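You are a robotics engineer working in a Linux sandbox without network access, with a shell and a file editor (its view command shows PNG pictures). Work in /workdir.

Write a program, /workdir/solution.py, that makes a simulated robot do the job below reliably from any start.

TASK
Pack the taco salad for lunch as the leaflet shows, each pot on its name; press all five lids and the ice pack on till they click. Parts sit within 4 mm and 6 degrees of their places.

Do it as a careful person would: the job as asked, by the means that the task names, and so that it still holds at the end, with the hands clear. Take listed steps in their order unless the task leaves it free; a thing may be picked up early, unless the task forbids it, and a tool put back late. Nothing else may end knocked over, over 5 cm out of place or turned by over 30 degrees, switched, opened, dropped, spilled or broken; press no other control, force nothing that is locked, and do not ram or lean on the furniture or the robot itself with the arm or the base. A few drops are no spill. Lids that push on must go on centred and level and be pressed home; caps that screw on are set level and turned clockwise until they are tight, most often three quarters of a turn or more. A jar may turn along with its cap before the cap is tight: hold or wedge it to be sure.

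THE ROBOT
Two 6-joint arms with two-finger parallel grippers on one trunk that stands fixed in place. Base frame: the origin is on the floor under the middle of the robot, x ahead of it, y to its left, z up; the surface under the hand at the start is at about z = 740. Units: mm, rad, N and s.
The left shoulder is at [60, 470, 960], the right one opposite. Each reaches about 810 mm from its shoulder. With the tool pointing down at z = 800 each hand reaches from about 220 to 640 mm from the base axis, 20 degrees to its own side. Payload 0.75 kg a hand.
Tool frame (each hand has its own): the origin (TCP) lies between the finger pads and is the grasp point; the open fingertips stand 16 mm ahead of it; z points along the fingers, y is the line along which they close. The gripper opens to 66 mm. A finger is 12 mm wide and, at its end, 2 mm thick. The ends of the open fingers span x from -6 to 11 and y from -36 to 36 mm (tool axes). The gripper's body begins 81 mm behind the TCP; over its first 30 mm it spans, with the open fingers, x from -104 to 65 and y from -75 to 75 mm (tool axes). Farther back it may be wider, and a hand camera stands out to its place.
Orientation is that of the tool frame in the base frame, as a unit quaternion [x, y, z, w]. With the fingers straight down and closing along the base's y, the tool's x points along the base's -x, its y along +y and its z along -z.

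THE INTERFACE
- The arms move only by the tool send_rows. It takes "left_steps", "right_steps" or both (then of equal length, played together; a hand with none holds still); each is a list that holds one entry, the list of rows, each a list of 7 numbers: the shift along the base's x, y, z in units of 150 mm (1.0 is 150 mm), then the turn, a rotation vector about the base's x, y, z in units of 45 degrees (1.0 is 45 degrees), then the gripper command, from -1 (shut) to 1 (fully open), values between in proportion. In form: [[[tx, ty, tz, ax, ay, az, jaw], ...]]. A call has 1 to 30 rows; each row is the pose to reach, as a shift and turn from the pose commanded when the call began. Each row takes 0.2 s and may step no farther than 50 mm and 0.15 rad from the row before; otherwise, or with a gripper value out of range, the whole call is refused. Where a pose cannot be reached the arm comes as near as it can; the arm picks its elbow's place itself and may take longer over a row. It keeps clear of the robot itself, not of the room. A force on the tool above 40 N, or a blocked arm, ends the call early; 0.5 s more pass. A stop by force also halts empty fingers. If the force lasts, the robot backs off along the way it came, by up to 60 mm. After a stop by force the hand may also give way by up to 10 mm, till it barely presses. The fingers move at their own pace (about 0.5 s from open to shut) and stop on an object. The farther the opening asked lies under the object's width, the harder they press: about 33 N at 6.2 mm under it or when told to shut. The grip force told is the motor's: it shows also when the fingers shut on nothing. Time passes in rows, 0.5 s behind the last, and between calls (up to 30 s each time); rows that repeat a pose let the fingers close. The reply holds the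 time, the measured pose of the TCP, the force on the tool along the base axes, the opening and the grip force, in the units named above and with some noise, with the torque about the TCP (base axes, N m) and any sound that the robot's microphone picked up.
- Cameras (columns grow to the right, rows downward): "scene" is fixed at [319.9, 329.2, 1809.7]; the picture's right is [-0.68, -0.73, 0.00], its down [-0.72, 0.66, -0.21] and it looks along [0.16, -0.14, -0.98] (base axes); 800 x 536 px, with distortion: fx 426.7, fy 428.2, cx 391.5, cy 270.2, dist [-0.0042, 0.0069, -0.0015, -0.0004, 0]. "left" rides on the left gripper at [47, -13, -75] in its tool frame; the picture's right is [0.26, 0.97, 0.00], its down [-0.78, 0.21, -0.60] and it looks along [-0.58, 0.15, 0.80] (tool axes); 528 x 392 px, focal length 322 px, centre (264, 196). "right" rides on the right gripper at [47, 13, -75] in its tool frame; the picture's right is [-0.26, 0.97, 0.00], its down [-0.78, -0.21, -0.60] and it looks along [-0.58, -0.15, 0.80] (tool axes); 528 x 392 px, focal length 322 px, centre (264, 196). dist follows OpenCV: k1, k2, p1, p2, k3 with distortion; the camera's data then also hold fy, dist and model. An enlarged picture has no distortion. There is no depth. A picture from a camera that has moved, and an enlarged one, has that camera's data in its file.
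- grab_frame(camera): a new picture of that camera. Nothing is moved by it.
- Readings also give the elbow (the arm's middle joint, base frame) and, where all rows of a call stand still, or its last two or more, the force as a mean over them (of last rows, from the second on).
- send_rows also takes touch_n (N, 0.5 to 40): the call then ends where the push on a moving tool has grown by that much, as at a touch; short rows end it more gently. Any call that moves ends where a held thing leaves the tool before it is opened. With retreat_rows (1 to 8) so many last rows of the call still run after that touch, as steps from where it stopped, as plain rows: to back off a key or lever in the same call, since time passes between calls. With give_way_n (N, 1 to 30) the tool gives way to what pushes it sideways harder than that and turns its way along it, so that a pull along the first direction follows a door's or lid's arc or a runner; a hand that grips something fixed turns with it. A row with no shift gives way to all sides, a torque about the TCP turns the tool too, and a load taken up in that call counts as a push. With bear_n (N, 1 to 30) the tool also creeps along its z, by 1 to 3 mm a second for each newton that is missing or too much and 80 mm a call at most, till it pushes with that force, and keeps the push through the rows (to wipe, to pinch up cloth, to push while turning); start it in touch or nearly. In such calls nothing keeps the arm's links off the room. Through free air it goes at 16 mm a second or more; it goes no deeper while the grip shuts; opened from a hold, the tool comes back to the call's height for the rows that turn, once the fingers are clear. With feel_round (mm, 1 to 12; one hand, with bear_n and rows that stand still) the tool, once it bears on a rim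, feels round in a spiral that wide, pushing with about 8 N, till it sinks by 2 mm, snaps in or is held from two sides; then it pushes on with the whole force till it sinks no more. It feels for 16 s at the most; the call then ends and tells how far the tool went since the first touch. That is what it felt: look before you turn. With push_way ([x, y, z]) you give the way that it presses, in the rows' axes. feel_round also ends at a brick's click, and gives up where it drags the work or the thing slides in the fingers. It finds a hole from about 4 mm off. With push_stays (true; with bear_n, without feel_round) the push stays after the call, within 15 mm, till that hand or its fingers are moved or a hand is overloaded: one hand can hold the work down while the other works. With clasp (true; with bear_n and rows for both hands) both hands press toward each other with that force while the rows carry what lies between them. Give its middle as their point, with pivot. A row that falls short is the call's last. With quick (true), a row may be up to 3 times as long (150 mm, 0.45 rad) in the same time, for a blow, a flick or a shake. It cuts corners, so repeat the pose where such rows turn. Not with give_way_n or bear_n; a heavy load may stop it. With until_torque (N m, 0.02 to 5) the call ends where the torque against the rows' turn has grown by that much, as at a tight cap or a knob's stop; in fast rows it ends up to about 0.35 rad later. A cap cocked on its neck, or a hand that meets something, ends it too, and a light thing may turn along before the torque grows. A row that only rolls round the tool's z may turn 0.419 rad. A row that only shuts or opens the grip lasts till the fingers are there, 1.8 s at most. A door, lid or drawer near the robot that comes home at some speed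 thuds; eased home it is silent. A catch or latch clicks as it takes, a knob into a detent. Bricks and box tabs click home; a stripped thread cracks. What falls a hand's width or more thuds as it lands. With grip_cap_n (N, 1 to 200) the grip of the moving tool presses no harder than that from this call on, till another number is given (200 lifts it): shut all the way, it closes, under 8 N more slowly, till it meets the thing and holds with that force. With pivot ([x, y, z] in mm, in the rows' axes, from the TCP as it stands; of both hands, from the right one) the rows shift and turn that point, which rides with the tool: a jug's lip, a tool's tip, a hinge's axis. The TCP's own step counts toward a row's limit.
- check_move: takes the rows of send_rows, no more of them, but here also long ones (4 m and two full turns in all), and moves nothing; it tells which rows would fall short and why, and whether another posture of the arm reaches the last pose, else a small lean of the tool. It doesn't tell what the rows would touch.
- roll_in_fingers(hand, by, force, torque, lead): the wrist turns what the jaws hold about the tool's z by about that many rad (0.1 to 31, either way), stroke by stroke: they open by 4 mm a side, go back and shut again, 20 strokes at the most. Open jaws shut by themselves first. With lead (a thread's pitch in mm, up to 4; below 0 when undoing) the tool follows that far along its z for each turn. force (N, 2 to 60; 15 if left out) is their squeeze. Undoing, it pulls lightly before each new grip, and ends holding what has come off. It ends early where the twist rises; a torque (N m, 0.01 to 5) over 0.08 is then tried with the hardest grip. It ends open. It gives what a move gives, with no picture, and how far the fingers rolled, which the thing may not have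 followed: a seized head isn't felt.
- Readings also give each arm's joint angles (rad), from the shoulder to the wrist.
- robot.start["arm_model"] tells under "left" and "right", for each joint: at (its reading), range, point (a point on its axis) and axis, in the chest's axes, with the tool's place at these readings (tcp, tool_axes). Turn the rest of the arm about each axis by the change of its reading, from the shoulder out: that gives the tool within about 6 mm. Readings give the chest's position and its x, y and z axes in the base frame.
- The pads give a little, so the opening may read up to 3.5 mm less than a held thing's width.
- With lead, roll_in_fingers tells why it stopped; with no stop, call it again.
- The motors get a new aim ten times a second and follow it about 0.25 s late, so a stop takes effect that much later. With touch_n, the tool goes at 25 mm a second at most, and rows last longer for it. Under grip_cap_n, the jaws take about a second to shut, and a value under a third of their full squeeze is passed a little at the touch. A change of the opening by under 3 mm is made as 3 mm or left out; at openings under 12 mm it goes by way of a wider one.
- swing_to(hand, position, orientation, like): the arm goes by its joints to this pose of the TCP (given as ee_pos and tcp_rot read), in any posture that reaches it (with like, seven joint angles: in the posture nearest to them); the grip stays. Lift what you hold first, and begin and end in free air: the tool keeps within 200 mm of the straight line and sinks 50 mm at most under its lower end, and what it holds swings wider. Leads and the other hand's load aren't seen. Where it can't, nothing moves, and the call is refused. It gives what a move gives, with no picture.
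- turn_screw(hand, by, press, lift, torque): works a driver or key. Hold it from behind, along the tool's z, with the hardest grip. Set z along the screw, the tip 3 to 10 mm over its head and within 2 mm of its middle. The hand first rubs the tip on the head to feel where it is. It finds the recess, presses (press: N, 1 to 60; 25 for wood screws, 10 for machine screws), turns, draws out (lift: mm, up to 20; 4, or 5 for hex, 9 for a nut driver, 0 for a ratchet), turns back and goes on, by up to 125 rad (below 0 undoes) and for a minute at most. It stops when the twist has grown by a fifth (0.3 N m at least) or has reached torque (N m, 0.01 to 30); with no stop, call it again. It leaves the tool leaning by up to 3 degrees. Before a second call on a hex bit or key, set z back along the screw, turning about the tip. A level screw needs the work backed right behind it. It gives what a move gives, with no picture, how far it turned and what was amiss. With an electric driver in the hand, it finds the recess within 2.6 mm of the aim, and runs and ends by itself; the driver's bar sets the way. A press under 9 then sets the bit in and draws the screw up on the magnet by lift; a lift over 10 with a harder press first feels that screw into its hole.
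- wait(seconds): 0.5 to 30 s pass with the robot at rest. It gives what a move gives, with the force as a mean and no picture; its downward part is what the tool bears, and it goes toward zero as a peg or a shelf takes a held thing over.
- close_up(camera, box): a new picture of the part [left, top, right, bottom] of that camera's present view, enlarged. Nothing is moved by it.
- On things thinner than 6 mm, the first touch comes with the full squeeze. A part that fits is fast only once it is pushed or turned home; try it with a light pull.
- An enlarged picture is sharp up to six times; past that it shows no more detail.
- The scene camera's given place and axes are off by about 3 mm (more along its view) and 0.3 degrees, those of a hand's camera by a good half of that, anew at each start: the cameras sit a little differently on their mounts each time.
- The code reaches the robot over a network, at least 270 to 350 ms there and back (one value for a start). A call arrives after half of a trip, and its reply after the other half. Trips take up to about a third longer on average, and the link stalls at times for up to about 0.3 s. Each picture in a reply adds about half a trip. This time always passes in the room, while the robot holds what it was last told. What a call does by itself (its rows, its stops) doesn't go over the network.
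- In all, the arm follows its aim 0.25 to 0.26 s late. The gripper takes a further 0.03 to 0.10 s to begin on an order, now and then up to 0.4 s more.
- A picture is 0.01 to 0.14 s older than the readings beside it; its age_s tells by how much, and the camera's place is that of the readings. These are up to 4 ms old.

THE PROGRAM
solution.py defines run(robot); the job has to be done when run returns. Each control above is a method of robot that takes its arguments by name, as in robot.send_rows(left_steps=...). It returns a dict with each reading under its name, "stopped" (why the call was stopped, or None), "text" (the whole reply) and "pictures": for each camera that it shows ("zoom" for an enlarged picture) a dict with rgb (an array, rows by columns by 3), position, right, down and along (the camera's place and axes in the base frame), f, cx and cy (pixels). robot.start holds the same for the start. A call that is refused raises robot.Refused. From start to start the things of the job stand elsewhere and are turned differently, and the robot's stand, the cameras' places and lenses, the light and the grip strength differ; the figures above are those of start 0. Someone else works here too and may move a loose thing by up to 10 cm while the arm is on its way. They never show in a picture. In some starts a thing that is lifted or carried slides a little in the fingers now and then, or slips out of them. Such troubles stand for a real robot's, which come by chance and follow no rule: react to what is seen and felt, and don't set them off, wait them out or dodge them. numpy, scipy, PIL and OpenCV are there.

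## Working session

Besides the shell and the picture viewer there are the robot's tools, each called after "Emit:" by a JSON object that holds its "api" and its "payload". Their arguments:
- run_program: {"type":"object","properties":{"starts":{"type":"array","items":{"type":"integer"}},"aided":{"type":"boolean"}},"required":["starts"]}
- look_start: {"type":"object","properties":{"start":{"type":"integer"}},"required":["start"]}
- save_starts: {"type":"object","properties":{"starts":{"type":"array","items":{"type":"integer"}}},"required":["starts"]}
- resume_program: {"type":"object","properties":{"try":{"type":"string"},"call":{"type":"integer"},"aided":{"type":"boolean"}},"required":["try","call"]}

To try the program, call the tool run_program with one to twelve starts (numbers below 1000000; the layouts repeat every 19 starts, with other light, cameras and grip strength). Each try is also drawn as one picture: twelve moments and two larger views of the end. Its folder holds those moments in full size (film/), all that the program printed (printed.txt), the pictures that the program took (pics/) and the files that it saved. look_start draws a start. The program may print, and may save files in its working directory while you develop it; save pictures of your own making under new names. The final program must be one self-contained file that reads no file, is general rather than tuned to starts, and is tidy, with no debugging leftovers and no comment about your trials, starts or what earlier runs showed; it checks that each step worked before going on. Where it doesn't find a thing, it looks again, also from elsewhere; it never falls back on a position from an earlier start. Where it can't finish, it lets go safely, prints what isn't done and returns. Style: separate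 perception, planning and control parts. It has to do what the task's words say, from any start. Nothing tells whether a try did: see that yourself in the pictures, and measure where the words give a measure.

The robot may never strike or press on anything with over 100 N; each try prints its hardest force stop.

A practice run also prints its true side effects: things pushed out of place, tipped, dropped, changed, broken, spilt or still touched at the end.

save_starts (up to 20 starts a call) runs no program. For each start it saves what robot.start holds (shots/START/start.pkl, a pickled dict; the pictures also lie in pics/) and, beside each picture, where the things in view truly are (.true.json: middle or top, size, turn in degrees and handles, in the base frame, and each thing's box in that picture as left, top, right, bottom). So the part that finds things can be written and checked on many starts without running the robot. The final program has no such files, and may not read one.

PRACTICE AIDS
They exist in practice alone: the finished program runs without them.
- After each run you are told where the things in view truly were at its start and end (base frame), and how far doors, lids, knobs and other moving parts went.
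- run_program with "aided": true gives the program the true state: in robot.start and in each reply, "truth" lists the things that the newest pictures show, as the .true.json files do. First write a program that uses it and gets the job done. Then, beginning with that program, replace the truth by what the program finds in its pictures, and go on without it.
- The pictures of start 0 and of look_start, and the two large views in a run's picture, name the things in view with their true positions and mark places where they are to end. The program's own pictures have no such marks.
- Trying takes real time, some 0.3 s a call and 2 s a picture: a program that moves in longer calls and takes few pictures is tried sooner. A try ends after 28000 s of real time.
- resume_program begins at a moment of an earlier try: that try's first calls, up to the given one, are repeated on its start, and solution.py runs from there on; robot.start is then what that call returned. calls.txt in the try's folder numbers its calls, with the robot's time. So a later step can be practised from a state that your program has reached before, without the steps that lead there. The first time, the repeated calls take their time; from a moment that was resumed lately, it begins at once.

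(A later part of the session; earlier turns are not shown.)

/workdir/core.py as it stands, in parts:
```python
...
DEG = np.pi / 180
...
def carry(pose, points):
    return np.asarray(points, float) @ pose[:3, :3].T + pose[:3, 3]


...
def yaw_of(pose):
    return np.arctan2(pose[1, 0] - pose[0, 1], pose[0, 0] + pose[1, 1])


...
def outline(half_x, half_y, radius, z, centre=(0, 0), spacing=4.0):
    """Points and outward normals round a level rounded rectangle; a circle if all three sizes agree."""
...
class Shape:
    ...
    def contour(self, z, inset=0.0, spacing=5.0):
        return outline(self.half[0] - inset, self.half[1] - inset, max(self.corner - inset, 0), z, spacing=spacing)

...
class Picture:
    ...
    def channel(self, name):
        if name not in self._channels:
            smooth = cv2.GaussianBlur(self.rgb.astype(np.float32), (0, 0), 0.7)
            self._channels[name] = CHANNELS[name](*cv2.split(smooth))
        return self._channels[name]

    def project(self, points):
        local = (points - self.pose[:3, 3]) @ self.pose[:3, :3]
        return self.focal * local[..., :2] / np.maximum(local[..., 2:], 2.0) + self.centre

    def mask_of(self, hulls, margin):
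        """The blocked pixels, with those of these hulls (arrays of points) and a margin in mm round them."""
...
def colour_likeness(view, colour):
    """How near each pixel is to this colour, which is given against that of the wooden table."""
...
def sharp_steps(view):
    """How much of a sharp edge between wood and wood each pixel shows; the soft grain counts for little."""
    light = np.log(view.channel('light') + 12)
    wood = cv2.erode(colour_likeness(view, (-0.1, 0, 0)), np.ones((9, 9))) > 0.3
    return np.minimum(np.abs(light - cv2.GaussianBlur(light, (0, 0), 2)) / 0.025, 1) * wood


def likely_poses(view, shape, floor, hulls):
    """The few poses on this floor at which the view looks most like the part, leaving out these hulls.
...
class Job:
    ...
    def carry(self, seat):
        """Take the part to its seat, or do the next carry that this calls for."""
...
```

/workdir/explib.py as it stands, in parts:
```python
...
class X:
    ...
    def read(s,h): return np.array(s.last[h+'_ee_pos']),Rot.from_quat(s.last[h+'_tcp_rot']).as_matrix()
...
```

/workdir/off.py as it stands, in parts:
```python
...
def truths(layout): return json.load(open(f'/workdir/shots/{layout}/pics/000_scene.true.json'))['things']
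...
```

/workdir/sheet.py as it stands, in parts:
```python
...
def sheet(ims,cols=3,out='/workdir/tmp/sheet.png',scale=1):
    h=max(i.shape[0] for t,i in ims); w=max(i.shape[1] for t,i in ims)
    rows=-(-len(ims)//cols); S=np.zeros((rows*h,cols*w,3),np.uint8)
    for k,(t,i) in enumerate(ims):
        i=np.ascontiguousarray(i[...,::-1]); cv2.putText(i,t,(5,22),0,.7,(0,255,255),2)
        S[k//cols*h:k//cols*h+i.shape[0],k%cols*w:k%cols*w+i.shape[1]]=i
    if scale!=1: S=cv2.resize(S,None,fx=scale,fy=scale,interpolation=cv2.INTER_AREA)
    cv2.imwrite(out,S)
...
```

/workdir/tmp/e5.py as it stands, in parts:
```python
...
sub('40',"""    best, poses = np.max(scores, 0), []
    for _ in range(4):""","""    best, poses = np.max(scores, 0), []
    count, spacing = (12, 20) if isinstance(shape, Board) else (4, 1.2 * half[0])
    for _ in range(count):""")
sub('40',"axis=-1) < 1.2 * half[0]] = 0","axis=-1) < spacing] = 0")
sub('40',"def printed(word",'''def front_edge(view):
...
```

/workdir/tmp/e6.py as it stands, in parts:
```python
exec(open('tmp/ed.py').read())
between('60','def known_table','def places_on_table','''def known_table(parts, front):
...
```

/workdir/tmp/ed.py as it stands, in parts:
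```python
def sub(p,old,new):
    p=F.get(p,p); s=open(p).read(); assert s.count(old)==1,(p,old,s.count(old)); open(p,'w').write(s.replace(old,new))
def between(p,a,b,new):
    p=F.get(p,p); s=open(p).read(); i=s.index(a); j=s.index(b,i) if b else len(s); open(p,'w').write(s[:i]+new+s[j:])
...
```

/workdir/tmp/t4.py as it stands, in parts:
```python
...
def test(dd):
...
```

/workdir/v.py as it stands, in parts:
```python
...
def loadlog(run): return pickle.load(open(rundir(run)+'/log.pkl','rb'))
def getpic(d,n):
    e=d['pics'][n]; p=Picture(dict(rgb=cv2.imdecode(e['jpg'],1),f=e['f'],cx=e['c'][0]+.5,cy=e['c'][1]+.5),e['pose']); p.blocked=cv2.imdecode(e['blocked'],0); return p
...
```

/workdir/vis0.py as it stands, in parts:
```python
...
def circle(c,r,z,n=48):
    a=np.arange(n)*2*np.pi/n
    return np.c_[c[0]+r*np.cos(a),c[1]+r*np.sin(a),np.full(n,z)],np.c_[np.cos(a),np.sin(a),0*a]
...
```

```bash
cd /workdir && cat src/40_finding.py; grep -n "class Board" -A28 src/20_shapes.py; cat tmp/t4.py tmp/t2.py
```

```text
# =====================================================================================================
# Perception: searching the table
# =====================================================================================================

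WORK_AREA = np.array([[200.0, -520], [860, 620]])
LOOKING_DOWN = np.array([[0, -1.0, 0], [-1, 0, 0], [0, 0, -1]])
SCAN_SCALE, SEARCH_SCALE = 0.8, 2.4         # mm a pixel
COLOUR_TOLERANCE = np.array([0.25, 0.15, 0.17])


def table_grid(z, scale):
    x, y = np.meshgrid(*(np.arange(high, low, -scale) for low, high in WORK_AREA.T), indexing='ij')
    return np.dstack([x, y, np.full_like(x, z)])


def view_from_above(pictures):
    """Pictures from one place, joined and turned as if the camera had looked straight down.
    Each is laid over those before it, with their exposure."""
    eye, points = pictures[0].pose[:3, 3], table_grid(TABLE, SCAN_SCALE)
    rgb, blocked = np.zeros(points.shape, np.uint8), np.ones(points.shape[:2], np.uint8)
    for picture in pictures:
        shown = picture.sees(points, picture.blocked) & pictures[0].sees(points, pictures[0].blocked)
        colours, overlap = sample(picture.rgb, picture.project(points)), shown & (blocked == 0)
        gain = (rgb[overlap].mean(0) + 1) / (colours[overlap].mean(0) + 1) if overlap.any() else 1
        rgb[shown], blocked[shown] = np.minimum(colours[shown] * gain, 255), 0
    cy, cx = (WORK_AREA[1] - eye[:2]) / SCAN_SCALE + 0.5
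    view = Picture(dict(rgb=rgb, f=(eye[2] - TABLE) / SCAN_SCALE, cx=cx, cy=cy), pose_of(eye, LOOKING_DOWN))
    view.blocked, view.rough = blocked, True
    return view


def scan_table(robot, camera, whole):
    """A sharp view from above of all that this picture shows of the table, made of enlarged pictures."""
    size = np.array(whole.rgb.shape[1::-1])
    grid = table_grid(TABLE, 50)
    grid = grid[whole.sees(grid, whole.blocked)]
    pixels = whole.project(grid)
    zoom = np.median((grid - whole.pose[:3, 3]) @ whole.pose[:3, 2]) / whole.focal / SCAN_SCALE
    tile = size / np.clip(zoom, 1, 5)
    low, span = pixels.min(0), np.maximum(np.ptp(pixels, axis=0) - tile, 0)
    counts = np.ceil(span / (0.94 * tile)).astype(int) + 1
    pictures = [whole]
    for corner in itertools.product(*map(np.linspace, low, low + span, counts)):
        corner = np.minimum(corner, size - tile)
        if np.any(np.all((pixels >= corner) & (pixels <= corner + tile), 1)):
            box = [int(value) for value in np.r_[corner, corner + tile]]
            pictures.append(Picture(robot.close_up(camera=camera, box=box)['pictures']['zoom']))
            pictures[-1].pose = whole.pose @ inverse(whole.told) @ pictures[-1].told
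    return view_from_above(pictures)


def colour_likeness(view, colour):
    """How near each pixel is to this colour, which is given against that of the wooden table."""
    red, green, blue = cv2.split(np.log(cv2.GaussianBlur(view.rgb, (0, 0), 2) + np.float32(12)))
    colours = np.dstack([(red + green + blue) / 3, red - green, green - blue])
    wood = (view.blocked == 0) & np.all((colours > [4.1, 0.05, 0.15]) & (colours < [5.5, 0.45, 0.75]), -1)
    table = np.median(colours[wood][::20], 0) if wood.any() else np.array([4.85, 0.2, 0.4])
    tolerance = COLOUR_TOLERANCE + 0.15 * np.abs(colour)
    return 1 / (1 + np.sum(((colours - table - colour) / tolerance) ** 2, -1, dtype=np.float32) / 4) ** 2


def sharp_steps(view):
    """How much of a sharp edge between wood and wood each pixel shows; the soft grain counts for little."""
    light = np.log(view.channel('light') + 12)
    wood = cv2.erode(colour_likeness(view, (-0.1, 0, 0)), np.ones((9, 9))) > 0.3
    return np.minimum(np.abs(light - cv2.GaussianBlur(light, (0, 0), 2)) / 0.025, 1) * wood


def likely_poses(view, shape, floor, hulls):
    """The few poses on this floor at which the view looks most like the part, leaving out these hulls.
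    A part without a colour of its own is sought by its outline."""
    half, corner, height = shape.face
    points = table_grid(floor + height, SEARCH_SCALE)
    likeness = sharp_steps(view) if shape.colour is None else colour_likeness(view, shape.colour)
    likeness = sample(cv2.blur(likeness, (3, 3)), view.project(points)) * view.sees(points, view.mask_of(hulls, 0))
    reach = int((np.hypot(*half) + 12) / SEARCH_SCALE)
    patch = np.moveaxis(np.mgrid[reach:-reach - 1:-1, reach:-reach - 1:-1], 0, -1) * SEARCH_SCALE
    yaws = [0.0] if len(shape.turns) > 2 else np.arange(0, np.pi, (2 if shape.colour is None else 5) * DEG)
    scores = []
    for yaw in yaws:
        outside = outline_distance(patch @ turn(Z * yaw)[:2, :2], half, corner)
        inner = np.abs(outside) < 2.2 if shape.colour is None else (outside < -1) & (outside > -22)
        outer = (outside > 4) & (outside < 11)
        scores.append(cv2.filter2D(likeness, -1, inner / inner.sum() - outer / outer.sum(), borderType=cv2.BORDER_CONSTANT))
    best, poses = np.max(scores, 0), []
    count, spacing = (12, 20) if isinstance(shape, Board) else (4, 1.2 * half[0])
    for _ in range(count):
        row, column = np.unravel_index(np.argmax(best), best.shape)
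        if best[row, column] > 0.1:
            yaw = yaws[np.argmax([score[row, column] for score in scores])]
            poses.append((best[row, column], flat_pose([*points[row, column, :2], floor], yaw)))
        best[np.linalg.norm(points - points[row, column], axis=-1) < spacing] = 0
    return poses


def front_edge(view):
    """The x of the table's near edge, or None if the view does not show it."""
    points = table_grid(TABLE, 4)
    points = points[:, np.abs(points[0, :, 1]) < 250]
    seen = view.sees(points, view.blocked)
    wood = seen & (sample(colour_likeness(view, (0, 0, 0)), view.project(points)) > 0.3)
    rows = np.flatnonzero(wood.sum(1) > 0.55 * seen.sum(1))
    shown = len(rows) and rows[-1] + 3 < len(points) and seen[rows[-1] + 3].mean() > 0.5
    return points[rows[-1], 0, 0] if shown else None


def printed(word, width):
    """The word in bold letters, as ink on a label of 160 x 52 pixels."""
    ink = cv2.putText(np.zeros((80, 360), np.uint8), word, (10, 60), cv2.FONT_HERSHEY_SIMPLEX, 2, 255, 8)
    left, top, length, height = cv2.boundingRect(ink)
    scale = width / length
    warp = np.array([[scale, 0, 80 - scale * (left + length / 2)], [0, scale, 26 - scale * (top + height / 2)]])
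    return cv2.GaussianBlur(cv2.warpAffine(ink.astype(np.float32), warp, (160, 52)), (0, 0), 2)


def label_scores(picture, holder):
    """How well each of the holder's labels (rows) reads as each filling's name (columns)."""
    pose = holder.pose
    x, y = np.meshgrid(np.arange(-20, 20, 0.25), np.arange(6.5, -6.5, -0.25))
    scores = np.zeros((4, 4))
    for row, well in enumerate(Holder.wells):
        points = np.dstack([x + well[0], y + well[1] + Holder.label_shift, np.full_like(x, Holder.label_z)])
        shown = holder.shape.shows_in_well(points, well, carry(inverse(pose), picture.pose[:3, 3]))
        shown &= picture.sees(carry(pose, points), picture.blocked)
        if shown.mean() > 0.5:
            light = sample(picture.channel('light'), picture.project(carry(pose, points)))[shown]
            for column, word in enumerate(FILLINGS):
                inks = [np.roll(printed(word, width), shift, 1)[shown] for width in range(136, 157, 4) for shift in (-3, 0, 3)]
                scores[row, column] = max(unit(ink - ink.mean()) @ unit(light.mean() - light) for ink in inks)
    return scores


def read_names(scores):
    """The name on each of the holder's labels, from their scores in several pictures."""
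    means = np.sum(scores, 0) / np.maximum(np.count_nonzero(scores, 0), 1)
    order = max(itertools.permutations(range(4)), key=lambda order: means[range(4), order].sum())
    if np.sort(means[range(4), order])[1] < 0.45:
        raise Trouble('the labels on the holder cannot be read')
    return [list(FILLINGS)[index] for index in order]
304:class Board(Shape):
305-    corner, height, large, least_match = 12.0, 7.0, True, 0.75
306-
307-    def __init__(self, half, colour=None):
308-        self.half, self.colour = half, colour
309-
310-    def edges(self, eye):
311-        look = ('light', 0, 5) if self.colour is None else ('cool', -1, 12)
312-        return self.silhouette(eye, *look, spacing=8)
313-
314-
315-class Group(Shape):
316-    """Parts that may hide one another, and others that may hide them, as (shape, pose in the group's frame)."""
317-
318-    def __init__(self, members, bystanders=()):
319-        self.members, self.bystanders = members, list(bystanders)
320-
321-    def edges(self, eye):
322-        edges = []
323-        for index, (shape, pose) in enumerate(self.members):
324-            others = self.members[:index] + self.members[index + 1:] + self.bystanders
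325-            for edge in shape.edges(carry(inverse(pose), eye)):
326-                points = carry(pose, edge.points)
327-                rays = points[:, None] + unit(eye - points)[:, None] * np.arange(2, 60, 4)[:, None]
328-                seen = np.ones(len(points), bool)
329-                for other, place in others:
330-                    seen &= other.distance(carry(inverse(place), rays)).min(1) > 0
331-                edges.append(replace(edge, points=points, outward=edge.outward @ pose[:3, :3].T,
332-                                     along=edge.along @ pose[:3, :3].T).where(seen))
from v import *
import core
NAMES={'tub':'salad tub','holder':'pot holder','fork':'travel fork','beans pot':'bean pot'}
def test(dd):
    d=pickle.load(open(dd+'/log.pkl','rb')); s=int(dd.split('start')[1])
    ns=[n for n,e in d['pics'].items() if e['state'] is None and e['f']>700]
    p=getpic(d,min(ns)); w=World([]); w.scene.local=p.pose; w.filter.loosen(w.scene,spread_of(4,8,.35,.35)); p.fix_to(w.scene); p.rough=True
    t=time.time(); miss=w.find_all(p,list(w.everything)); out=[]
    for b in w.boards:
        T=[t for t in truths(s%19) if t['name']=='prep board' and t['size'][0]==2*b.shape.half[0]]
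        out.append(None if b.local is None else (np.r_[b.pose[:2,3]-T[0]['centre'][:2],wrapped(yaw_of(b.pose)/DEG-T[0]['yaw'],180)].round(0) if T else b.pose[:2,3]))
    print(dd[5:],[m.name for m in miss],*out,front_edge(p),round(time.time()-t,1),flush=True); return w,p
if __name__=='__main__':
  for dd in sorted(glob.glob('runs/019_start*')+glob.glob('runs/01[78]_start*')):
    if glob.glob(dd+'/log.pkl'): test(dd)
from v import *
ims=[]
for s in (31,20,19,22,37,28,26,23):
    d=loadlog(f'019_{s}'); n=min(n for n,e in d['pics'].items() if e['state'] is None and e['f']>1000); p=getpic(d,n)
    im=p.rgb.copy()
    for x in range(200,861,100): im[int((860-x)/.8)-1:int((860-x)/.8)+1,::6]=(255,0,0)
    for y in range(-500,621,100): im[::6,int((620-y)/.8)-1:int((620-y)/.8)+1]=(255,0,0) if y else (0,0,255)
    ims.append((f'{s} L{s%19}',cv2.resize(im,None,fx=.55,fy=.55,interpolation=cv2.INTER_AREA)))
sheet(ims,2)
```

```bash
cd /workdir && cat src/30_fitting.py; cat v.py
```

```text
# =====================================================================================================
# Perception: pictures, and fitting a part's edges to them
# =====================================================================================================

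CHANNELS = {
    'light': lambda r, g, b: (r + g + b) / 3,
    'blue': lambda r, g, b: b,
    'cool': lambda r, g, b: b - 0.8 * r,
    'orange': lambda r, g, b: 400 * (r - g) / (r + g + 20),
    'teal': lambda r, g, b: g - r,
}


class Picture:
    """An undistorted picture with its camera's pose, and the hulls that are known to block its view."""

    def __init__(self, shot, pose=None):
        self.rgb = np.asarray(shot['rgb'])
        if pose is None:
            pose = pose_of(shot['position'], orthonormal(np.transpose([shot['right'], shot['down'], shot['along']])))
        self.pose = self.told = pose
        self.carrier = self.mount = None
        self.rough = False          # whether it is good for finding things alone, not for refining their poses
        self.focal = shot['f']
        self.centre = np.array([shot['cx'], shot['cy']]) - 0.5
        self.blocked = np.zeros(self.rgb.shape[:2], np.uint8)
        self._channels = {}

    def fix_to(self, carrier):
        """Note the frame on which the camera rides, so that the picture can follow corrections to it."""
        self.carrier, self.mount = carrier, inverse(carrier.pose) @ self.pose
        return self

    def channel(self, name):
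        if name not in self._channels:
            smooth = cv2.GaussianBlur(self.rgb.astype(np.float32), (0, 0), 0.7)
            self._channels[name] = CHANNELS[name](*cv2.split(smooth))
        return self._channels[name]

    def project(self, points):
        local = (points - self.pose[:3, 3]) @ self.pose[:3, :3]
        return self.focal * local[..., :2] / np.maximum(local[..., 2:], 2.0) + self.centre

    def mask_of(self, hulls, margin):
        """The blocked pixels, with those of these hulls (arrays of points) and a margin in mm round them."""
        mask = self.blocked.copy()
        for hull in hulls:
            depth = (hull - self.pose[:3, 3]) @ self.pose[:3, 2]
            if depth.max() > 10:
                polygon = cv2.convexHull(np.clip(self.project(hull), -2e4, 2e4).astype(np.int32))
                cv2.fillConvexPoly(mask, polygon, 1)
                cv2.polylines(mask, [polygon], True, 1, int(2 * margin * self.focal / depth.max()) + 3)
        return mask

    def shows(self, pixels, mask):
        height, width = mask.shape
        inside = np.all((pixels > 2) & (pixels < [width - 3, height - 3]), axis=-1)
        columns, rows = np.moveaxis(np.where(inside[..., None], pixels, 0).astype(int), -1, 0)
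        return inside & (mask[rows, columns] == 0)

    def sees(self, points, mask):
        return self.shows(self.project(points), mask) & ((points - self.pose[:3, 3]) @ self.pose[:3, 2] > 20)


def sample(image, pixels):
    pixels = pixels.astype(np.float32)
    return cv2.remap(image, pixels[..., 0], pixels[..., 1], cv2.INTER_LINEAR, borderMode=cv2.BORDER_REPLICATE)


@dataclass
class Fit:
    """A pose found in a picture, how firmly the edges hold it and which way they still pull it, and how
    many of the edge points sought were found."""
    pose: np.ndarray
    information: np.ndarray = field(default_factory=lambda: np.zeros((6, 6)))
    pull: np.ndarray = field(default_factory=lambda: np.zeros(6))
    found: int = 0
    sought: int = 0

    @property
    def support(self):
        return self.found / max(self.sought, 1)

    @property
    def merit(self):
        return self.found - (self.sought - self.found) / 2

    def evidence(self, expected):
        return self.pull + self.information @ step_between(expected, self.pose)

    def surprise(self, expected, spread):
        """The squared number of standard deviations between this and a pose expected with that covariance."""
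        weighted = np.linalg.solve(np.eye(6) + self.information @ spread, self.evidence(expected))
        left = step_between(expected, self.pose) - spread @ weighted
        return weighted @ spread @ weighted + left @ self.information @ left


def edge_responses(picture, shape, pose, mask, offsets):
    """For each visible edge point: the edge's strength at these pixel offsets across it, and how a pose
    step moves it across."""
    eye = carry(inverse(pose), picture.pose[:3, 3])
    responses, slopes = [np.zeros((0, len(offsets)))], [np.zeros((0, 6))]
    for edges in shape.edges(eye):
        points = carry(pose, edges.points)
        seen = picture.sees(points, mask)
        if not seen.any():
            continue
        points = points[seen]
        pixels = picture.project(points)
        gain = np.stack([picture.project(points + 0.1 * axis) - pixels for axis in (X, Y, Z)], -1) * 10
        along = unit(np.einsum('nij,nj->ni', gain, edges.along[seen] @ pose[:3, :3].T))
        across = along[:, ::-1] * [1, -1]
        outward = np.einsum('ni,nij,nj->n', across, gain, edges.outward[seen] @ pose[:3, :3].T)
        across *= np.where(outward < 0, -1, 1)[:, None]
        slope = np.einsum('ni,nij->nj', across, gain)
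        line = pixels[:, None] + offsets[:, None] * across[:, None]
        image = picture.channel(edges.channel)

        def level(shift):
            shifted = line + np.reshape(shift, (-1, 1, 1)) * across[:, None]
            return sum(sample(image, shifted + k * along[:, None]) for k in (-2, -1, 0, 1, 2)) / 5

        if edges.width:
            gap = edges.width * np.linalg.norm(slope, axis=1) / 2 + 1.5
            sides = level(gap), level(-gap)
            response = level(0.0) - 0.7 * np.maximum(*sides) - 0.3 * np.minimum(*sides)
        else:
            response = level(1.0) - level(-1.0)
        response = response * edges.sign if edges.sign else np.abs(response)
        responses.append(np.where(picture.shows(line, mask), response / edges.contrast, 0))
        slopes.append(np.c_[slope, np.cross(points - pose[:3, 3], slope)])
    return np.vstack(responses), np.vstack(slopes)


def search_step(response, slopes, offsets, start, spread):
    """The pose step that puts most edge points on edges, by a narrowing random search."""
    random = np.random.default_rng(0)
    merit = np.clip(response, 0, None)
    merit = merit / (merit + 1)
    stiffness = np.linalg.inv(spread)
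    rows = np.arange(len(merit))
    steps = np.vstack([np.zeros(6), start + random.normal(size=(1500, 6)) @ np.linalg.cholesky(spread).T])
    for slack in (5, 3, 2, 1, 0):
        wide = maximum_filter1d(merit, 2 * slack + 1) + maximum_filter1d(merit, slack | 1)
        wide[:, [0, -1]] = 0
        columns = np.clip(np.rint(steps @ slopes.T - offsets[0]), 0, len(offsets) - 1).astype(int)
        score = wide[rows, columns].mean(1) - 0.004 * np.sum((steps - start) @ stiffness * (steps - start), 1)
        best = steps[np.argsort(-score)[:25]]
        near = np.linalg.inv(slopes.T @ slopes / len(slopes) / (0.4 * slack + 0.2) ** 2 + 4 * stiffness)
        steps = np.vstack([best, np.repeat(best, 30, 0) + random.normal(size=(750, 6)) @ np.linalg.cholesky(near).T])
    return best[0]


def fit_pose(picture, shape, guess, spread, hulls=(), margin=1.5):
    """Fit the shape's edges to the picture, starting from a guess with this covariance."""
    mask = picture.mask_of(hulls, margin)
    pose = guess
    for reach in (36, 12):
        offsets = np.arange(-reach, reach + 1.0)
        response, slopes = edge_responses(picture, shape, pose, mask, offsets)
        if len(slopes) < 8:
            return Fit(guess)
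        pose = nudged(pose, search_step(response, slopes, offsets, step_between(pose, guess), spread))
    stiffness = np.linalg.inv(spread)
    offsets = np.arange(-3.5, 3.6, 0.5)
    for tolerance in (1.5, 1.0, 0.7):
        response, slopes = edge_responses(picture, shape, pose, mask, offsets)
        if len(slopes) < 8:
            return Fit(guess)
        peaks = 1 + np.argmax((response * np.exp(-(offsets / (3 * tolerance)) ** 2))[:, 1:-1], 1)
        before, peak, after = (response[np.arange(len(peaks)), peaks + k] for k in (-1, 0, 1))
        shifts = offsets[peaks] + 0.5 * np.clip((before - after) / np.minimum(2 * (before + after) - 4 * peak, -1e-6), -1, 1)
        strength = np.where(peak > 0.5, np.minimum(peak, 1.5) / 1.5, 0)
        home, step = step_between(pose, guess), np.zeros(6)
        for _ in range(6):
            misses = shifts - slopes @ step
            weights = strength / (1 + (misses / tolerance) ** 2) ** 2
            information = slopes.T @ (slopes * weights[:, None])
            step = np.linalg.solve(information + stiffness, slopes.T @ (weights * shifts) + stiffness @ home)
        pose = nudged(pose, step)
    return Fit(pose, information, slopes.T @ (weights * shifts) - information @ step,
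               int(np.sum((np.abs(misses) < 1.2) & (peak > 0.7))), len(misses))
"view logged hand pictures with fit overlays: ./r v.py RUN n1 n2 ... [cols=3] [k=1]"
from off import *
import core
def unplain(p):
    if p[0]=='Group': return Group([(unplain(s),q) for s,q in p[1]],[(unplain(s),q) for s,q in p[2]])
    s=object.__new__(getattr(core,p[0])); s.__dict__.update(p[1]); return s
def loadlog(run): return pickle.load(open(rundir(run)+'/log.pkl','rb'))
def getpic(d,n):
    e=d['pics'][n]; p=Picture(dict(rgb=cv2.imdecode(e['jpg'],1),f=e['f'],cx=e['c'][0]+.5,cy=e['c'][1]+.5),e['pose']); p.blocked=cv2.imdecode(e['blocked'],0); return p
def fits(d,n): return [dict(name=f[1],shape=unplain(pickle.loads(f[2])),guess=f[3],spread=f[4],hulls=f[5],pose=f[6],found=f[7],sought=f[8]) for f in d['fits'] if f[0]==n]
def loadscan(path):
    e=pickle.load(open(path,'rb')); p=Picture(dict(rgb=cv2.imdecode(e['png'],1),f=e['f'],cx=e['c'][0]+.5,cy=e['c'][1]+.5),e['pose']); p.blocked=cv2.imdecode(e['blocked'],0); return p
if __name__=='__main__':
    o=dict(a.split('=') for a in sys.argv[2:] if '=' in a); d=loadlog(sys.argv[1]); ims=[]
    for n in [int(a) for a in sys.argv[2:] if '=' not in a]:
        p=getpic(d,n); F=fits(d,n); last={f['name']:f for f in sorted(F,key=lambda f:f['found']/max(f['sought'],1))}
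        ims.append((str(n),draw(p,[] if o.get('raw') else [(f['shape'],f[o.get('w','pose')]) for f in last.values()],float(o.get('k',1)),mask=not o.get('raw'))))
    sheet(ims,int(o.get('cols',3)))
```

```bash
cd /workdir && cat > tmp/t6.py <<'EOF'
from v import *
ims=[]
for s in (44,46,47,53):
    d=loadlog(f'020_{s}'); n=min(n for n,e in d['pics'].items() if e['state'] is None and e['f']>700); p=getpic(d,n)
    T=[t for t in truths(s%19) if t['name']=='prep board' and t['size'][0]==220][0]
    c=p.project(np.array([*T['centre'][:2],747.])).astype(int)
    sl=np.s_[max(c[1]-200,0):c[1]+200,max(c[0]-230,0):c[0]+230]
    ims.append((str(s),np.ascontiguousarray(p.rgb[sl])))
    ims.append((str(s),np.repeat((sharp_steps(p)[sl]*255).astype(np.uint8)[...,None],3,2)))
H=max(i.shape[0] for _,i in ims); W=max(i.shape[1] for _,i in ims)
ims=[(a,np.pad(i,((0,H-i.shape[0]),(0,W-i.shape[1]),(0,0)))) for a,i in ims]
sheet(ims,4)
EOF
./r tmp/t6.py
```

```text
(no output)
```

View /workdir/tmp/sheet.png

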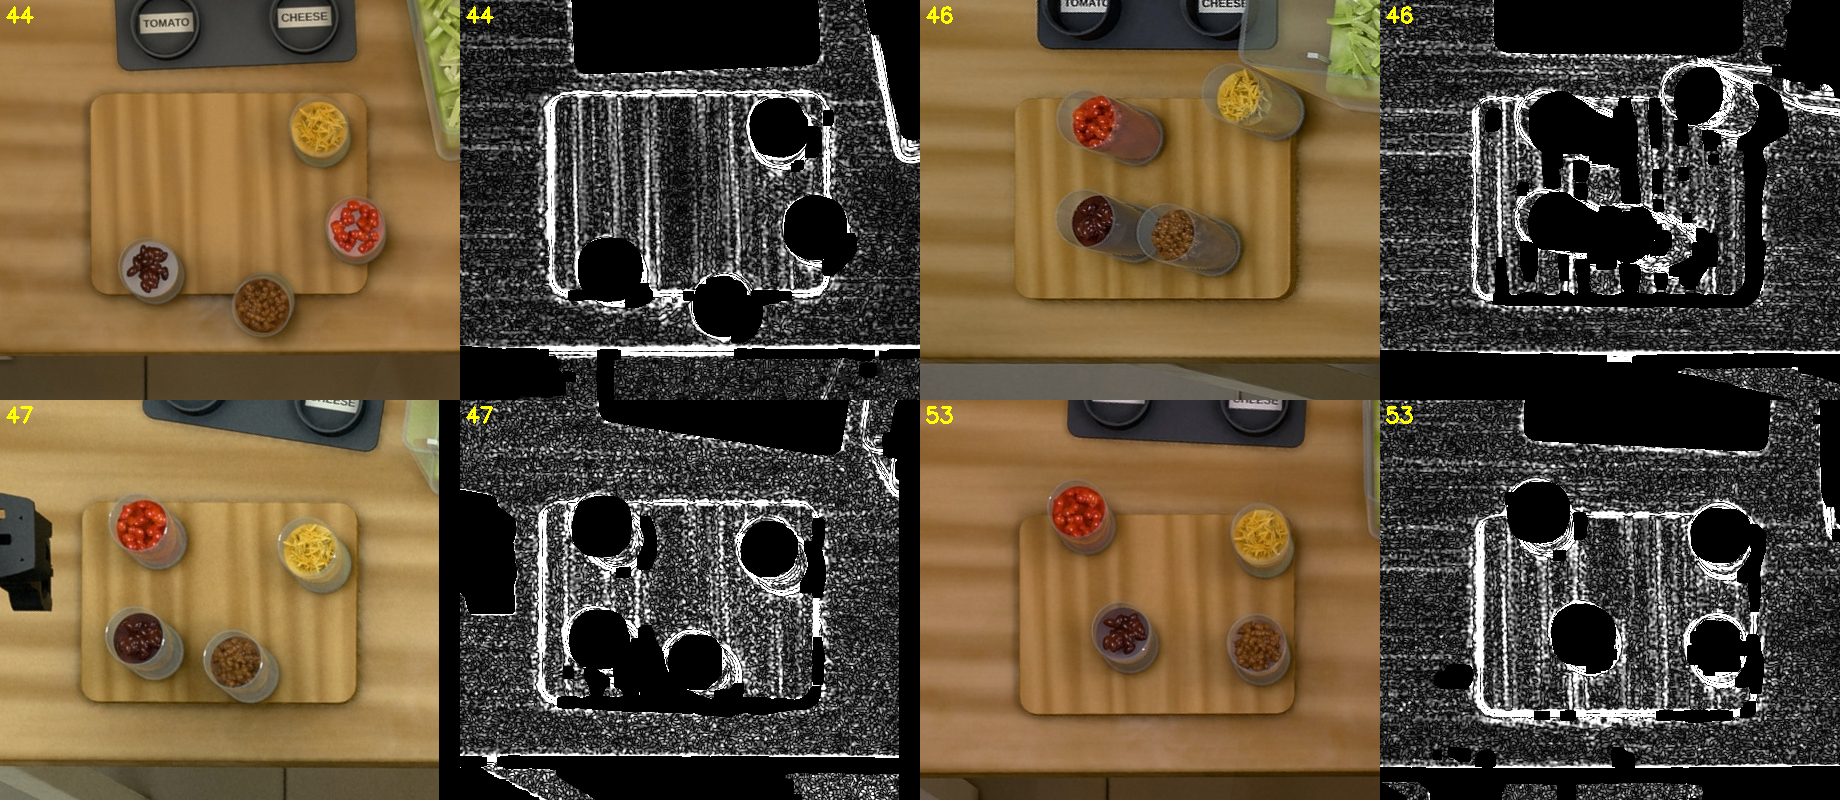

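```bash
cd /workdir && cat > tmp/t7.py <<'EOF'
from v import *
import core
def cross_grain(view):
    light = cv2.GaussianBlur(np.log(view.channel('light') + 12), (0, 0), S)
    wood = cv2.erode(colour_likeness(view, (-0.1, 0, 0)), np.ones((E, E))) > W
    slopes = np.dstack(np.gradient(light))
    along = np.linalg.eigh(np.cov(slopes[wood & (view.blocked==0)].T))[1][:, 0]
    return np.minimum(np.abs(slopes @ along) / T, 1) * wood
S,E,W,T=2,5,0.2,0.006
ims=[]
for s in (44,46,47,53):
    d=loadlog(f'020_{s}'); n=min(n for n,e in d['pics'].items() if e['state'] is None and e['f']>700); p=getpic(d,n)
    ims.append((str(s),cv2.resize(np.repeat((cross_grain(p)*255).astype(np.uint8)[...,None],3,2),None,fx=.6,fy=.6,interpolation=cv2.INTER_AREA)))
sheet(ims,2)
EOF
./r tmp/t7.py
```

```text
(no output)
```

View /workdir/tmp/sheet.png

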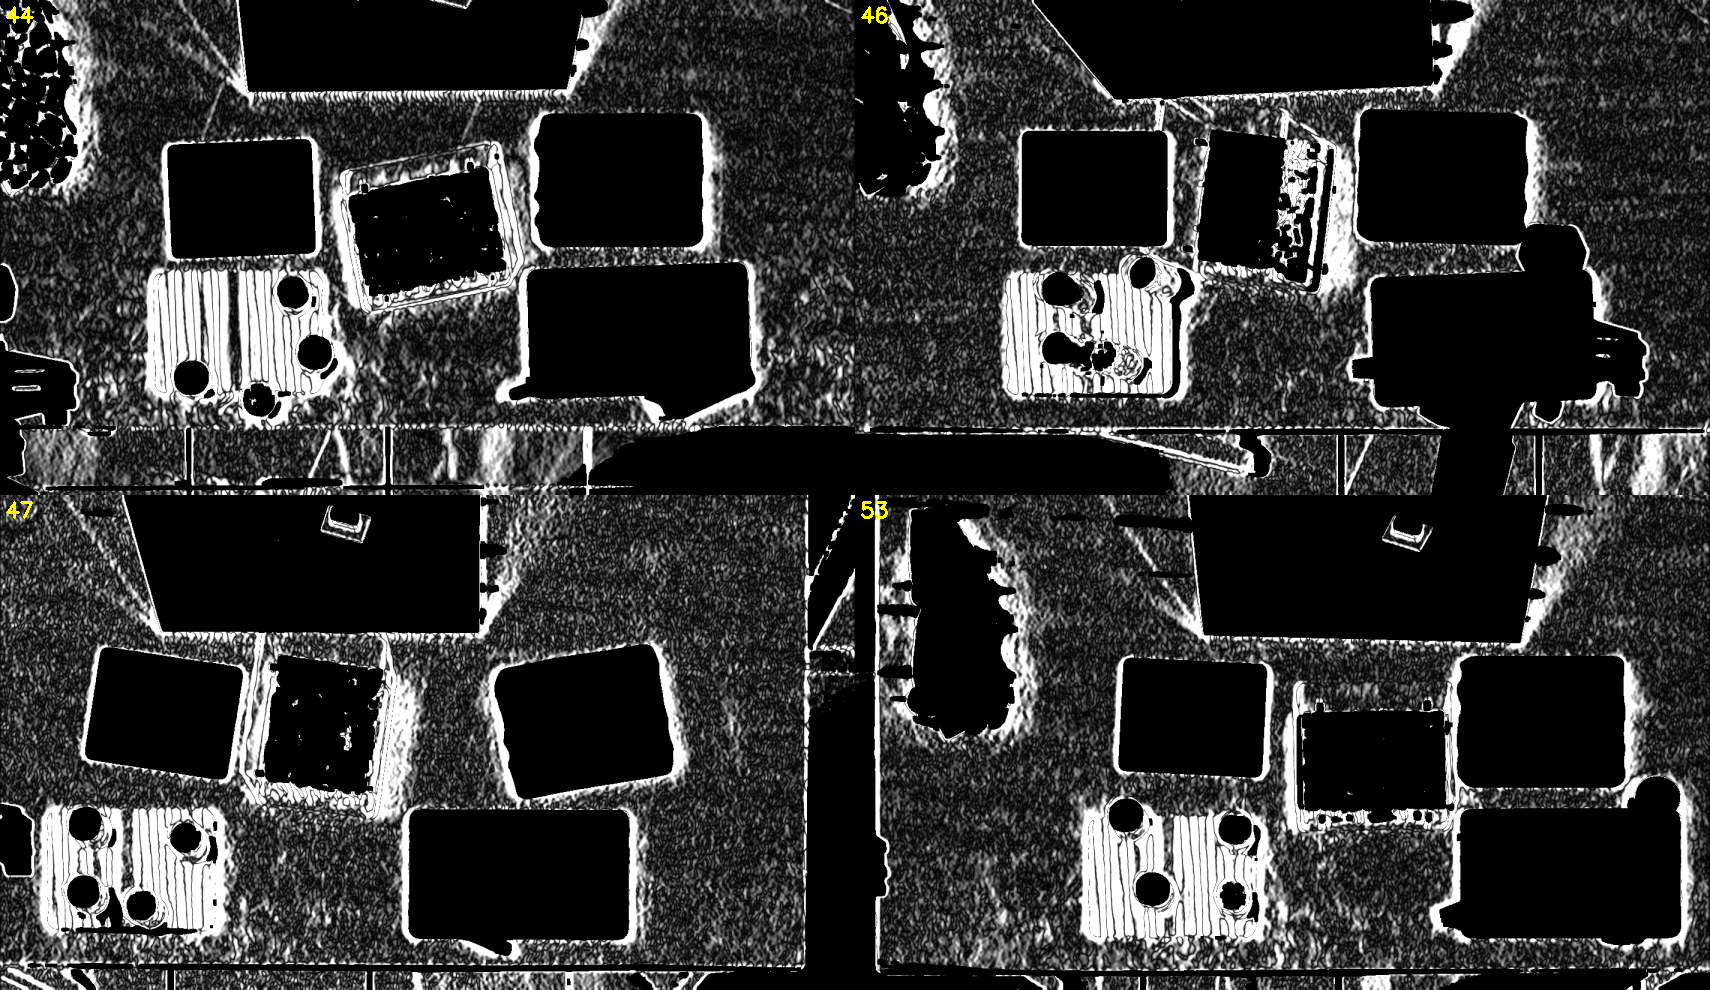

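```bash
cd /workdir && cat > tmp/e1.py <<'EOF'
exec(open('tmp/ed.py').read())
between('40','def sharp_steps(view):','def likely_poses','''def cross_grain(view):
    """How much each pixel looks like wood whose grain runs across that of the table."""
    wood = (cv2.erode(colour_likeness(view, (-0.1, 0, 0)), np.ones((5, 5))) > 0.2) & (view.blocked == 0)
    slopes = np.dstack(np.gradient(cv2.GaussianBlur(np.log(view.channel('light') + 12), (0, 0), 2))) / 0.008
    gentle = slopes[wood & (np.linalg.norm(slopes, axis=-1) < 2)]
    along = np.linalg.eigh(gentle.T @ gentle)[1][:, 0]
    return np.minimum(np.abs(slopes @ along), 1) * wood


''')
sub('40','is sought by its outline.','is sought by its grain.')
sub('40','sharp_steps(view) if','cross_grain(view) if')
sub('40','np.arange(0, np.pi, (2 if shape.colour is None else 5) * DEG)','np.arange(0, np.pi, 5 * DEG)')
sub('40','''        inner = np.abs(outside) < 2.2 if shape.colour is None else (outside < -1) & (outside > -22)
        outer = (outside > 4) & (outside < 11)
''','''        inner, outer = (outside < -1) & (outside > -22), (outside > 4) & (outside < 11)
''')
sub('40','''    count, spacing = (12, 20) if isinstance(shape, Board) else (4, 1.2 * half[0])
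    for _ in range(count):''','''    for _ in range(4):''')
sub('40','< spacing] = 0','< 1.2 * half[0]] = 0')
EOF
cat tmp/ed.py; cp -r src tmp/src_020; python3 tmp/e1.py; sed -i "s#glob.glob('runs/019_start\*')+glob.glob('runs/01\[78\]_start\*')#glob.glob('runs/0'+sys.argv[1]+'_start*')#" tmp/t4.py; ./r -c pass; (./r tmp/t4.py 19 > tmp/m1.txt 2>&1 & sleep 1; ./r tmp/t4.py 20 > tmp/m2.txt 2>&1; wait); cat tmp/m1.txt tmp/m2.txt
```

```text
def sub(p,old,new):
    p=F.get(p,p); s=open(p).read(); assert s.count(old)==1,(p,old,s.count(old)); open(p,'w').write(s.replace(old,new))
def between(p,a,b,new):
    p=F.get(p,p); s=open(p).read(); i=s.index(a); j=s.index(b,i) if b else len(s); open(p,'w').write(s[:i]+new+s[j:])
import glob
F={f.split('/')[-1][:2]:f for f in glob.glob('/workdir/src/*.py')}
019_start19 [] [-7. -3. -0.] [ 27. -29. -90.] 324.0 7.0
019_start20 [] [ 2. -3. -0.] [-16.  28. -90.] 336.0 7.1
019_start22 [] [-1. -6.  0.] [ 440.55  378.98] 336.0 7.5
019_start23 [] [-1. -5. -0.] [-16.  25.  90.] 232.0 8.7
019_start26 [] [-1. -3. -0.] [-22. -30. -90.] 232.0 9.0
019_start27 ['beans pot', 'wooden board'] [ 1. -5.  0.] None 284.0 7.8
019_start28 ['mince pot', 'beans pot', 'tomato pot', 'grey board', 'wooden board'] None None 236.0 7.8
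019_start29 [] [ 3. -0.  0.] [ 31. -32.  90.] 240.0 10.5
019_start31 [] [ 0. -7. -0.] [-16. -37.  90.] 288.0 11.4
019_start33 [] [ 4. -6.  0.] [29. -4. -3.] 288.0 9.7
019_start35 [] [ 1.  0.  1.] [-17.  30. -90.] 236.0 10.2
019_start37 [] [-2. -7. -0.] [ 35.  17. -90.] 332.0 9.7
020_start38 [] [-2. -7.  0.] [ 29. -32. -90.] 332.0 7.7
020_start39 [] [ 5. -6. -0.] [-11.  25. -90.] 340.0 6.8
020_start40 [] [ 0. -4.  0.] [ 34. -32.  90.] 240.0 7.5
020_start41 [] [-2. -1.  1.] [ 442.08  324.37] 332.0 7.8
020_start44 [] [-1. -3. -0.] [-18.  28. -90.] 284.0 7.9
020_start46 ['pot lid', 'pot lid', 'ice pack', 'fork'] [ 6. -0.  1.] [ 7. -2.  0.] 292.0 8.4
020_start47 [] [ 0. -5. -0.] [-12. -33.  90.] 240.0 8.2
020_start49 [] [-1. -2.  0.] [-16.  28. -90.] 284.0 10.2
020_start50 [] [ 2. -6.  0.] [-15. -37. -90.] 284.0 10.9
020_start51 [] [-0. -2.  0.] [-38. -45. -80.] 284.0 10.0
020_start53 [] [ 2. -5.  0.] [ 26.  26. -90.] 236.0 10.1
020_start56 [] [-1. -3.  0.] [-29.  33. -90.] 332.0 9.6
```

```bash
cd /workdir && cat > tmp/t8.py <<'EOF'
import sys; sys.argv=['x','20']
exec(open('tmp/t4.py').read().split("if __name__")[0])
ims=[]
for s in (44,38):
    w,p=test(f'runs/020_start{s}'); b=w.boards[1]
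    hulls=[h for o in w.parts if o not in w.boards for h in o.shape.hulls(o.pose)]
    for sc,q in likely_poses(p,b.shape,740,hulls): print(round(sc,2),q[:2,3],yaw_of(q)/DEG)
    im=np.repeat((cross_grain(p)*(p.mask_of(hulls,0)==0)*255).astype(np.uint8)[...,None],3,2)
    for u in p.project(carry(b.pose,b.shape.contour(7)[0])): cv2.circle(im,tuple(u.astype(int)),3,(255,0,0),-1)
    ims.append((str(s),cv2.resize(im,None,fx=.6,fy=.6,interpolation=cv2.INTER_AREA)))
sheet(ims,2)
EOF
./r tmp/t8.py
```

```text
020_start44 [] [-1. -3. -0.] [-18.  28. -90.] 284.0 6.4
0.35 [ 380.   339.2] 0.0
0.32 [ 444.8  219.2] 5.0
0.21 [ 605.6 -256. ] 0.0
0.19 [ 648.8    3.2] 90.0
020_start38 [] [-2. -7.  0.] [ 29. -32. -90.] 332.0 5.0
0.4 [ 461.6  348.8] 5.0
0.21 [ 742.4  536. ] 175.0
0.21 [ 663.2  310.4] 175.0
0.2 [ 432.8  543.2] 5.0
```

View /workdir/tmp/sheet.png

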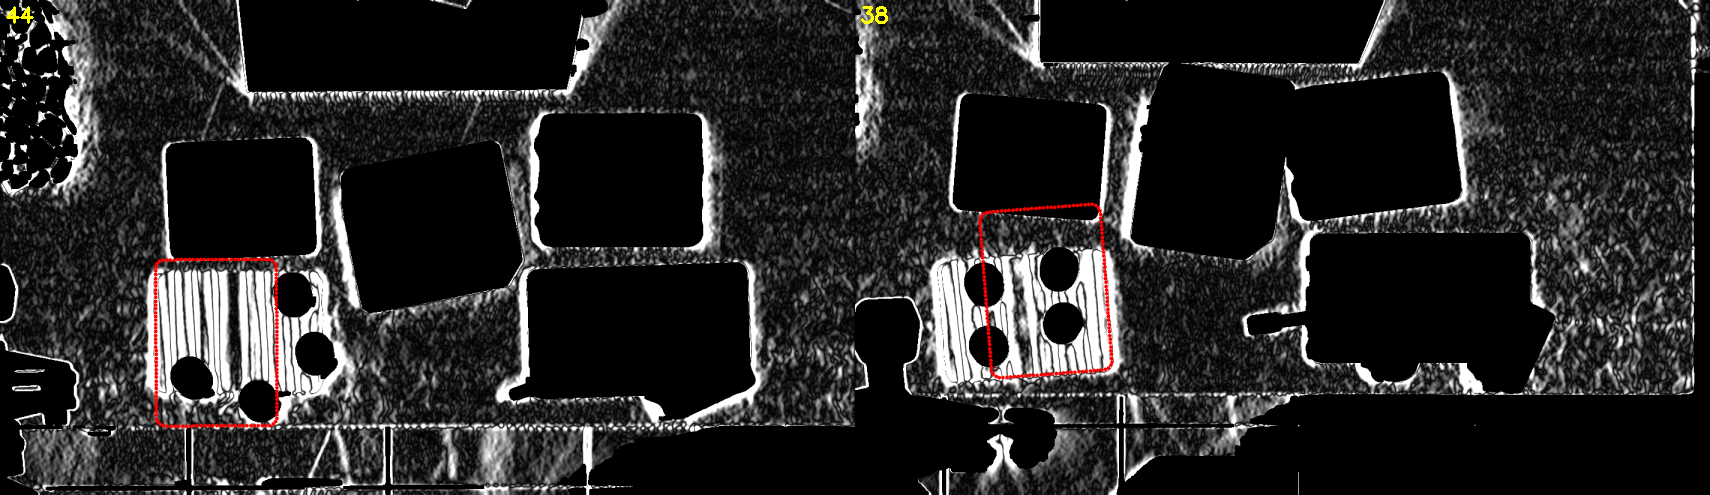

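```bash
cd /workdir && cat > tmp/e1.py <<'EOF'
exec(open('tmp/ed.py').read())
sub('40','''    likeness = cross_grain(view) if shape.colour is None else colour_likeness(view, shape.colour)
''','''    likeness, depth, gap = (cross_grain(view), 80, 10) if shape.colour is None else (colour_likeness(view, shape.colour), 22, 4)
''')
sub('40','(np.hypot(*half) + 12)','(np.hypot(*half) + gap + 8)')
sub('40','inner, outer = (outside < -1) & (outside > -22), (outside > 4) & (outside < 11)','inner, outer = (outside < -1) & (outside > -depth), (outside > gap) & (outside < gap + 7)')
EOF
python3 tmp/e1.py; ./r -c pass; (./r tmp/t4.py 19 > tmp/m1.txt 2>&1 & sleep 1; ./r tmp/t4.py 20 > tmp/m2.txt 2>&1; wait); cat tmp/m1.txt tmp/m2.txt
```

```text
019_start19 ['wooden board'] [-7. -3. -0.] None 324.0 7.4
019_start20 ['wooden board'] [ 2. -3. -0.] None 336.0 8.6
019_start22 [] [-1. -6.  0.] [ 414.78  297.2 ] 336.0 8.4
019_start23 [] [-1. -5. -0.] [-3. 30.  1.] 232.0 9.1
019_start26 [] [-1. -3. -0.] [-22. -30. -90.] 232.0 8.6
019_start27 ['beans pot', 'wooden board'] [ 1. -5.  0.] None 284.0 7.4
019_start28 ['mince pot', 'beans pot', 'tomato pot', 'grey board', 'wooden board'] None None 236.0 7.9
019_start29 [] [ 3. -0.  0.] [-44. -50. -75.] 240.0 8.6
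019_start31 [] [-0. -7. -0.] [-16. -37.  90.] 288.0 9.0
019_start33 [] [ 4. -6.  0.] [31. -6. -0.] 288.0 8.2
019_start35 ['wooden board'] [ 1.  0.  1.] None 236.0 8.8
019_start37 [] [-2. -6. -0.] [ 11.  29.  90.] 332.0 8.8
020_start38 [] [-2. -7.  0.] [-37.  22. -90.] 332.0 8.8
020_start39 [] [ 5. -6. -0.] [-11.  25. -90.] 340.0 7.9
020_start40 [] [ 0. -4.  0.] [ 4. 43. -0.] 240.0 8.4
020_start41 [] [-2. -1.  1.] [ 442.31  324.36] 332.0 8.1
020_start44 [] [-1. -3. -0.] [ -17. -113.  -89.] 284.0 8.6
020_start46 ['pot lid', 'pot lid', 'ice pack', 'fork'] [ 6. -0.  1.] [ 7. -1.  0.] 292.0 8.8
020_start47 ['wooden board'] [ 0. -5. -0.] None 240.0 8.5
020_start49 ['wooden board'] [-0. -2.  0.] None 284.0 8.0
020_start50 [] [ 2. -6.  0.] [-15. -38. -90.] 284.0 8.6
020_start51 [] [-0. -2.  0.] [-39. -44. -80.] 284.0 7.9
020_start53 [] [ 2. -5.  0.] [  1.  33.   0.] 236.0 8.0
020_start56 [] [-1. -3.  0.] [ 11.  25. -90.] 332.0 8.5
```

```bash
cd /workdir && ./r tmp/t8.py; grep -n "def face" -A6 src/20_shapes.py; grep -n "def outline_distance" -A8 src/*.py; sed -n '/^def likely_poses/,/return poses/p' src/40_finding.py
```

```text
020_start44 [] [-1. -3. -0.] [ -17. -113.  -89.] 284.0 5.1
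0.42 [ 418.4  334.4] 100.0
0.27 [ 399.2  202.4] 10.0
0.18 [286.4 -61.6] 90.0
0.17 [ 392. -436.] 0.0
020_start38 [] [-2. -7.  0.] [-37.  22. -90.] 332.0 5.0
0.37 [ 413.6  430.4] 5.0
0.27 [ 466.4  308. ] 5.0
0.18 [ 315.2  293.6] 29.999999999999996
0.17 [ 416.  -390.4] 90.0
134:    def face(self):
135-        """The half sizes, the corner radius and the height of the patch that shows its colour from above."""
136-        return self.half, self.corner, self.height
137-
138-    def contour(self, z, inset=0.0, spacing=5.0):
139-        return outline(self.half[0] - inset, self.half[1] - inset, max(self.corner - inset, 0), z, spacing=spacing)
140-
src/20_shapes.py:108:def outline_distance(points, half, corner):
src/20_shapes.py-109-    """The signed distance from a rounded rectangle, seen from above."""
src/20_shapes.py-110-    beyond = np.abs(points[..., :2]) - half + corner
src/20_shapes.py-111-    return np.linalg.norm(np.maximum(beyond, 0), axis=-1) + np.minimum(beyond.max(-1), 0) - corner
src/20_shapes.py-112-
src/20_shapes.py-113-
src/20_shapes.py-114-def box_distance(points, half, corner, height, centre=(0, 0), wall=None):
src/20_shapes.py-115-    """The signed distance from an upright box with rounded corners, or from its wall alone."""
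src/20_shapes.py-116-    sideways = outline_distance(points[..., :2] - centre, half, corner)
def likely_poses(view, shape, floor, hulls):
    """The few poses on this floor at which the view looks most like the part, leaving out these hulls.
    A part without a colour of its own is sought by its grain."""
    half, corner, height = shape.face
    points = table_grid(floor + height, SEARCH_SCALE)
    likeness, depth, gap = (cross_grain(view), 80, 10) if shape.colour is None else (colour_likeness(view, shape.colour), 22, 4)
    likeness = sample(cv2.blur(likeness, (3, 3)), view.project(points)) * view.sees(points, view.mask_of(hulls, 0))
    reach = int((np.hypot(*half) + gap + 8) / SEARCH_SCALE)
    patch = np.moveaxis(np.mgrid[reach:-reach - 1:-1, reach:-reach - 1:-1], 0, -1) * SEARCH_SCALE
    yaws = [0.0] if len(shape.turns) > 2 else np.arange(0, np.pi, 5 * DEG)
    scores = []
    for yaw in yaws:
        outside = outline_distance(patch @ turn(Z * yaw)[:2, :2], half, corner)
        inner, outer = (outside < -1) & (outside > -depth), (outside > gap) & (outside < gap + 7)
        scores.append(cv2.filter2D(likeness, -1, inner / inner.sum() - outer / outer.sum(), borderType=cv2.BORDER_CONSTANT))
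    best, poses = np.max(scores, 0), []
    for _ in range(4):
        row, column = np.unravel_index(np.argmax(best), best.shape)
        if best[row, column] > 0.1:
            yaw = yaws[np.argmax([score[row, column] for score in scores])]
            poses.append((best[row, column], flat_pose([*points[row, column, :2], floor], yaw)))
        best[np.linalg.norm(points - points[row, column], axis=-1) < 1.2 * half[0]] = 0
    return poses
```

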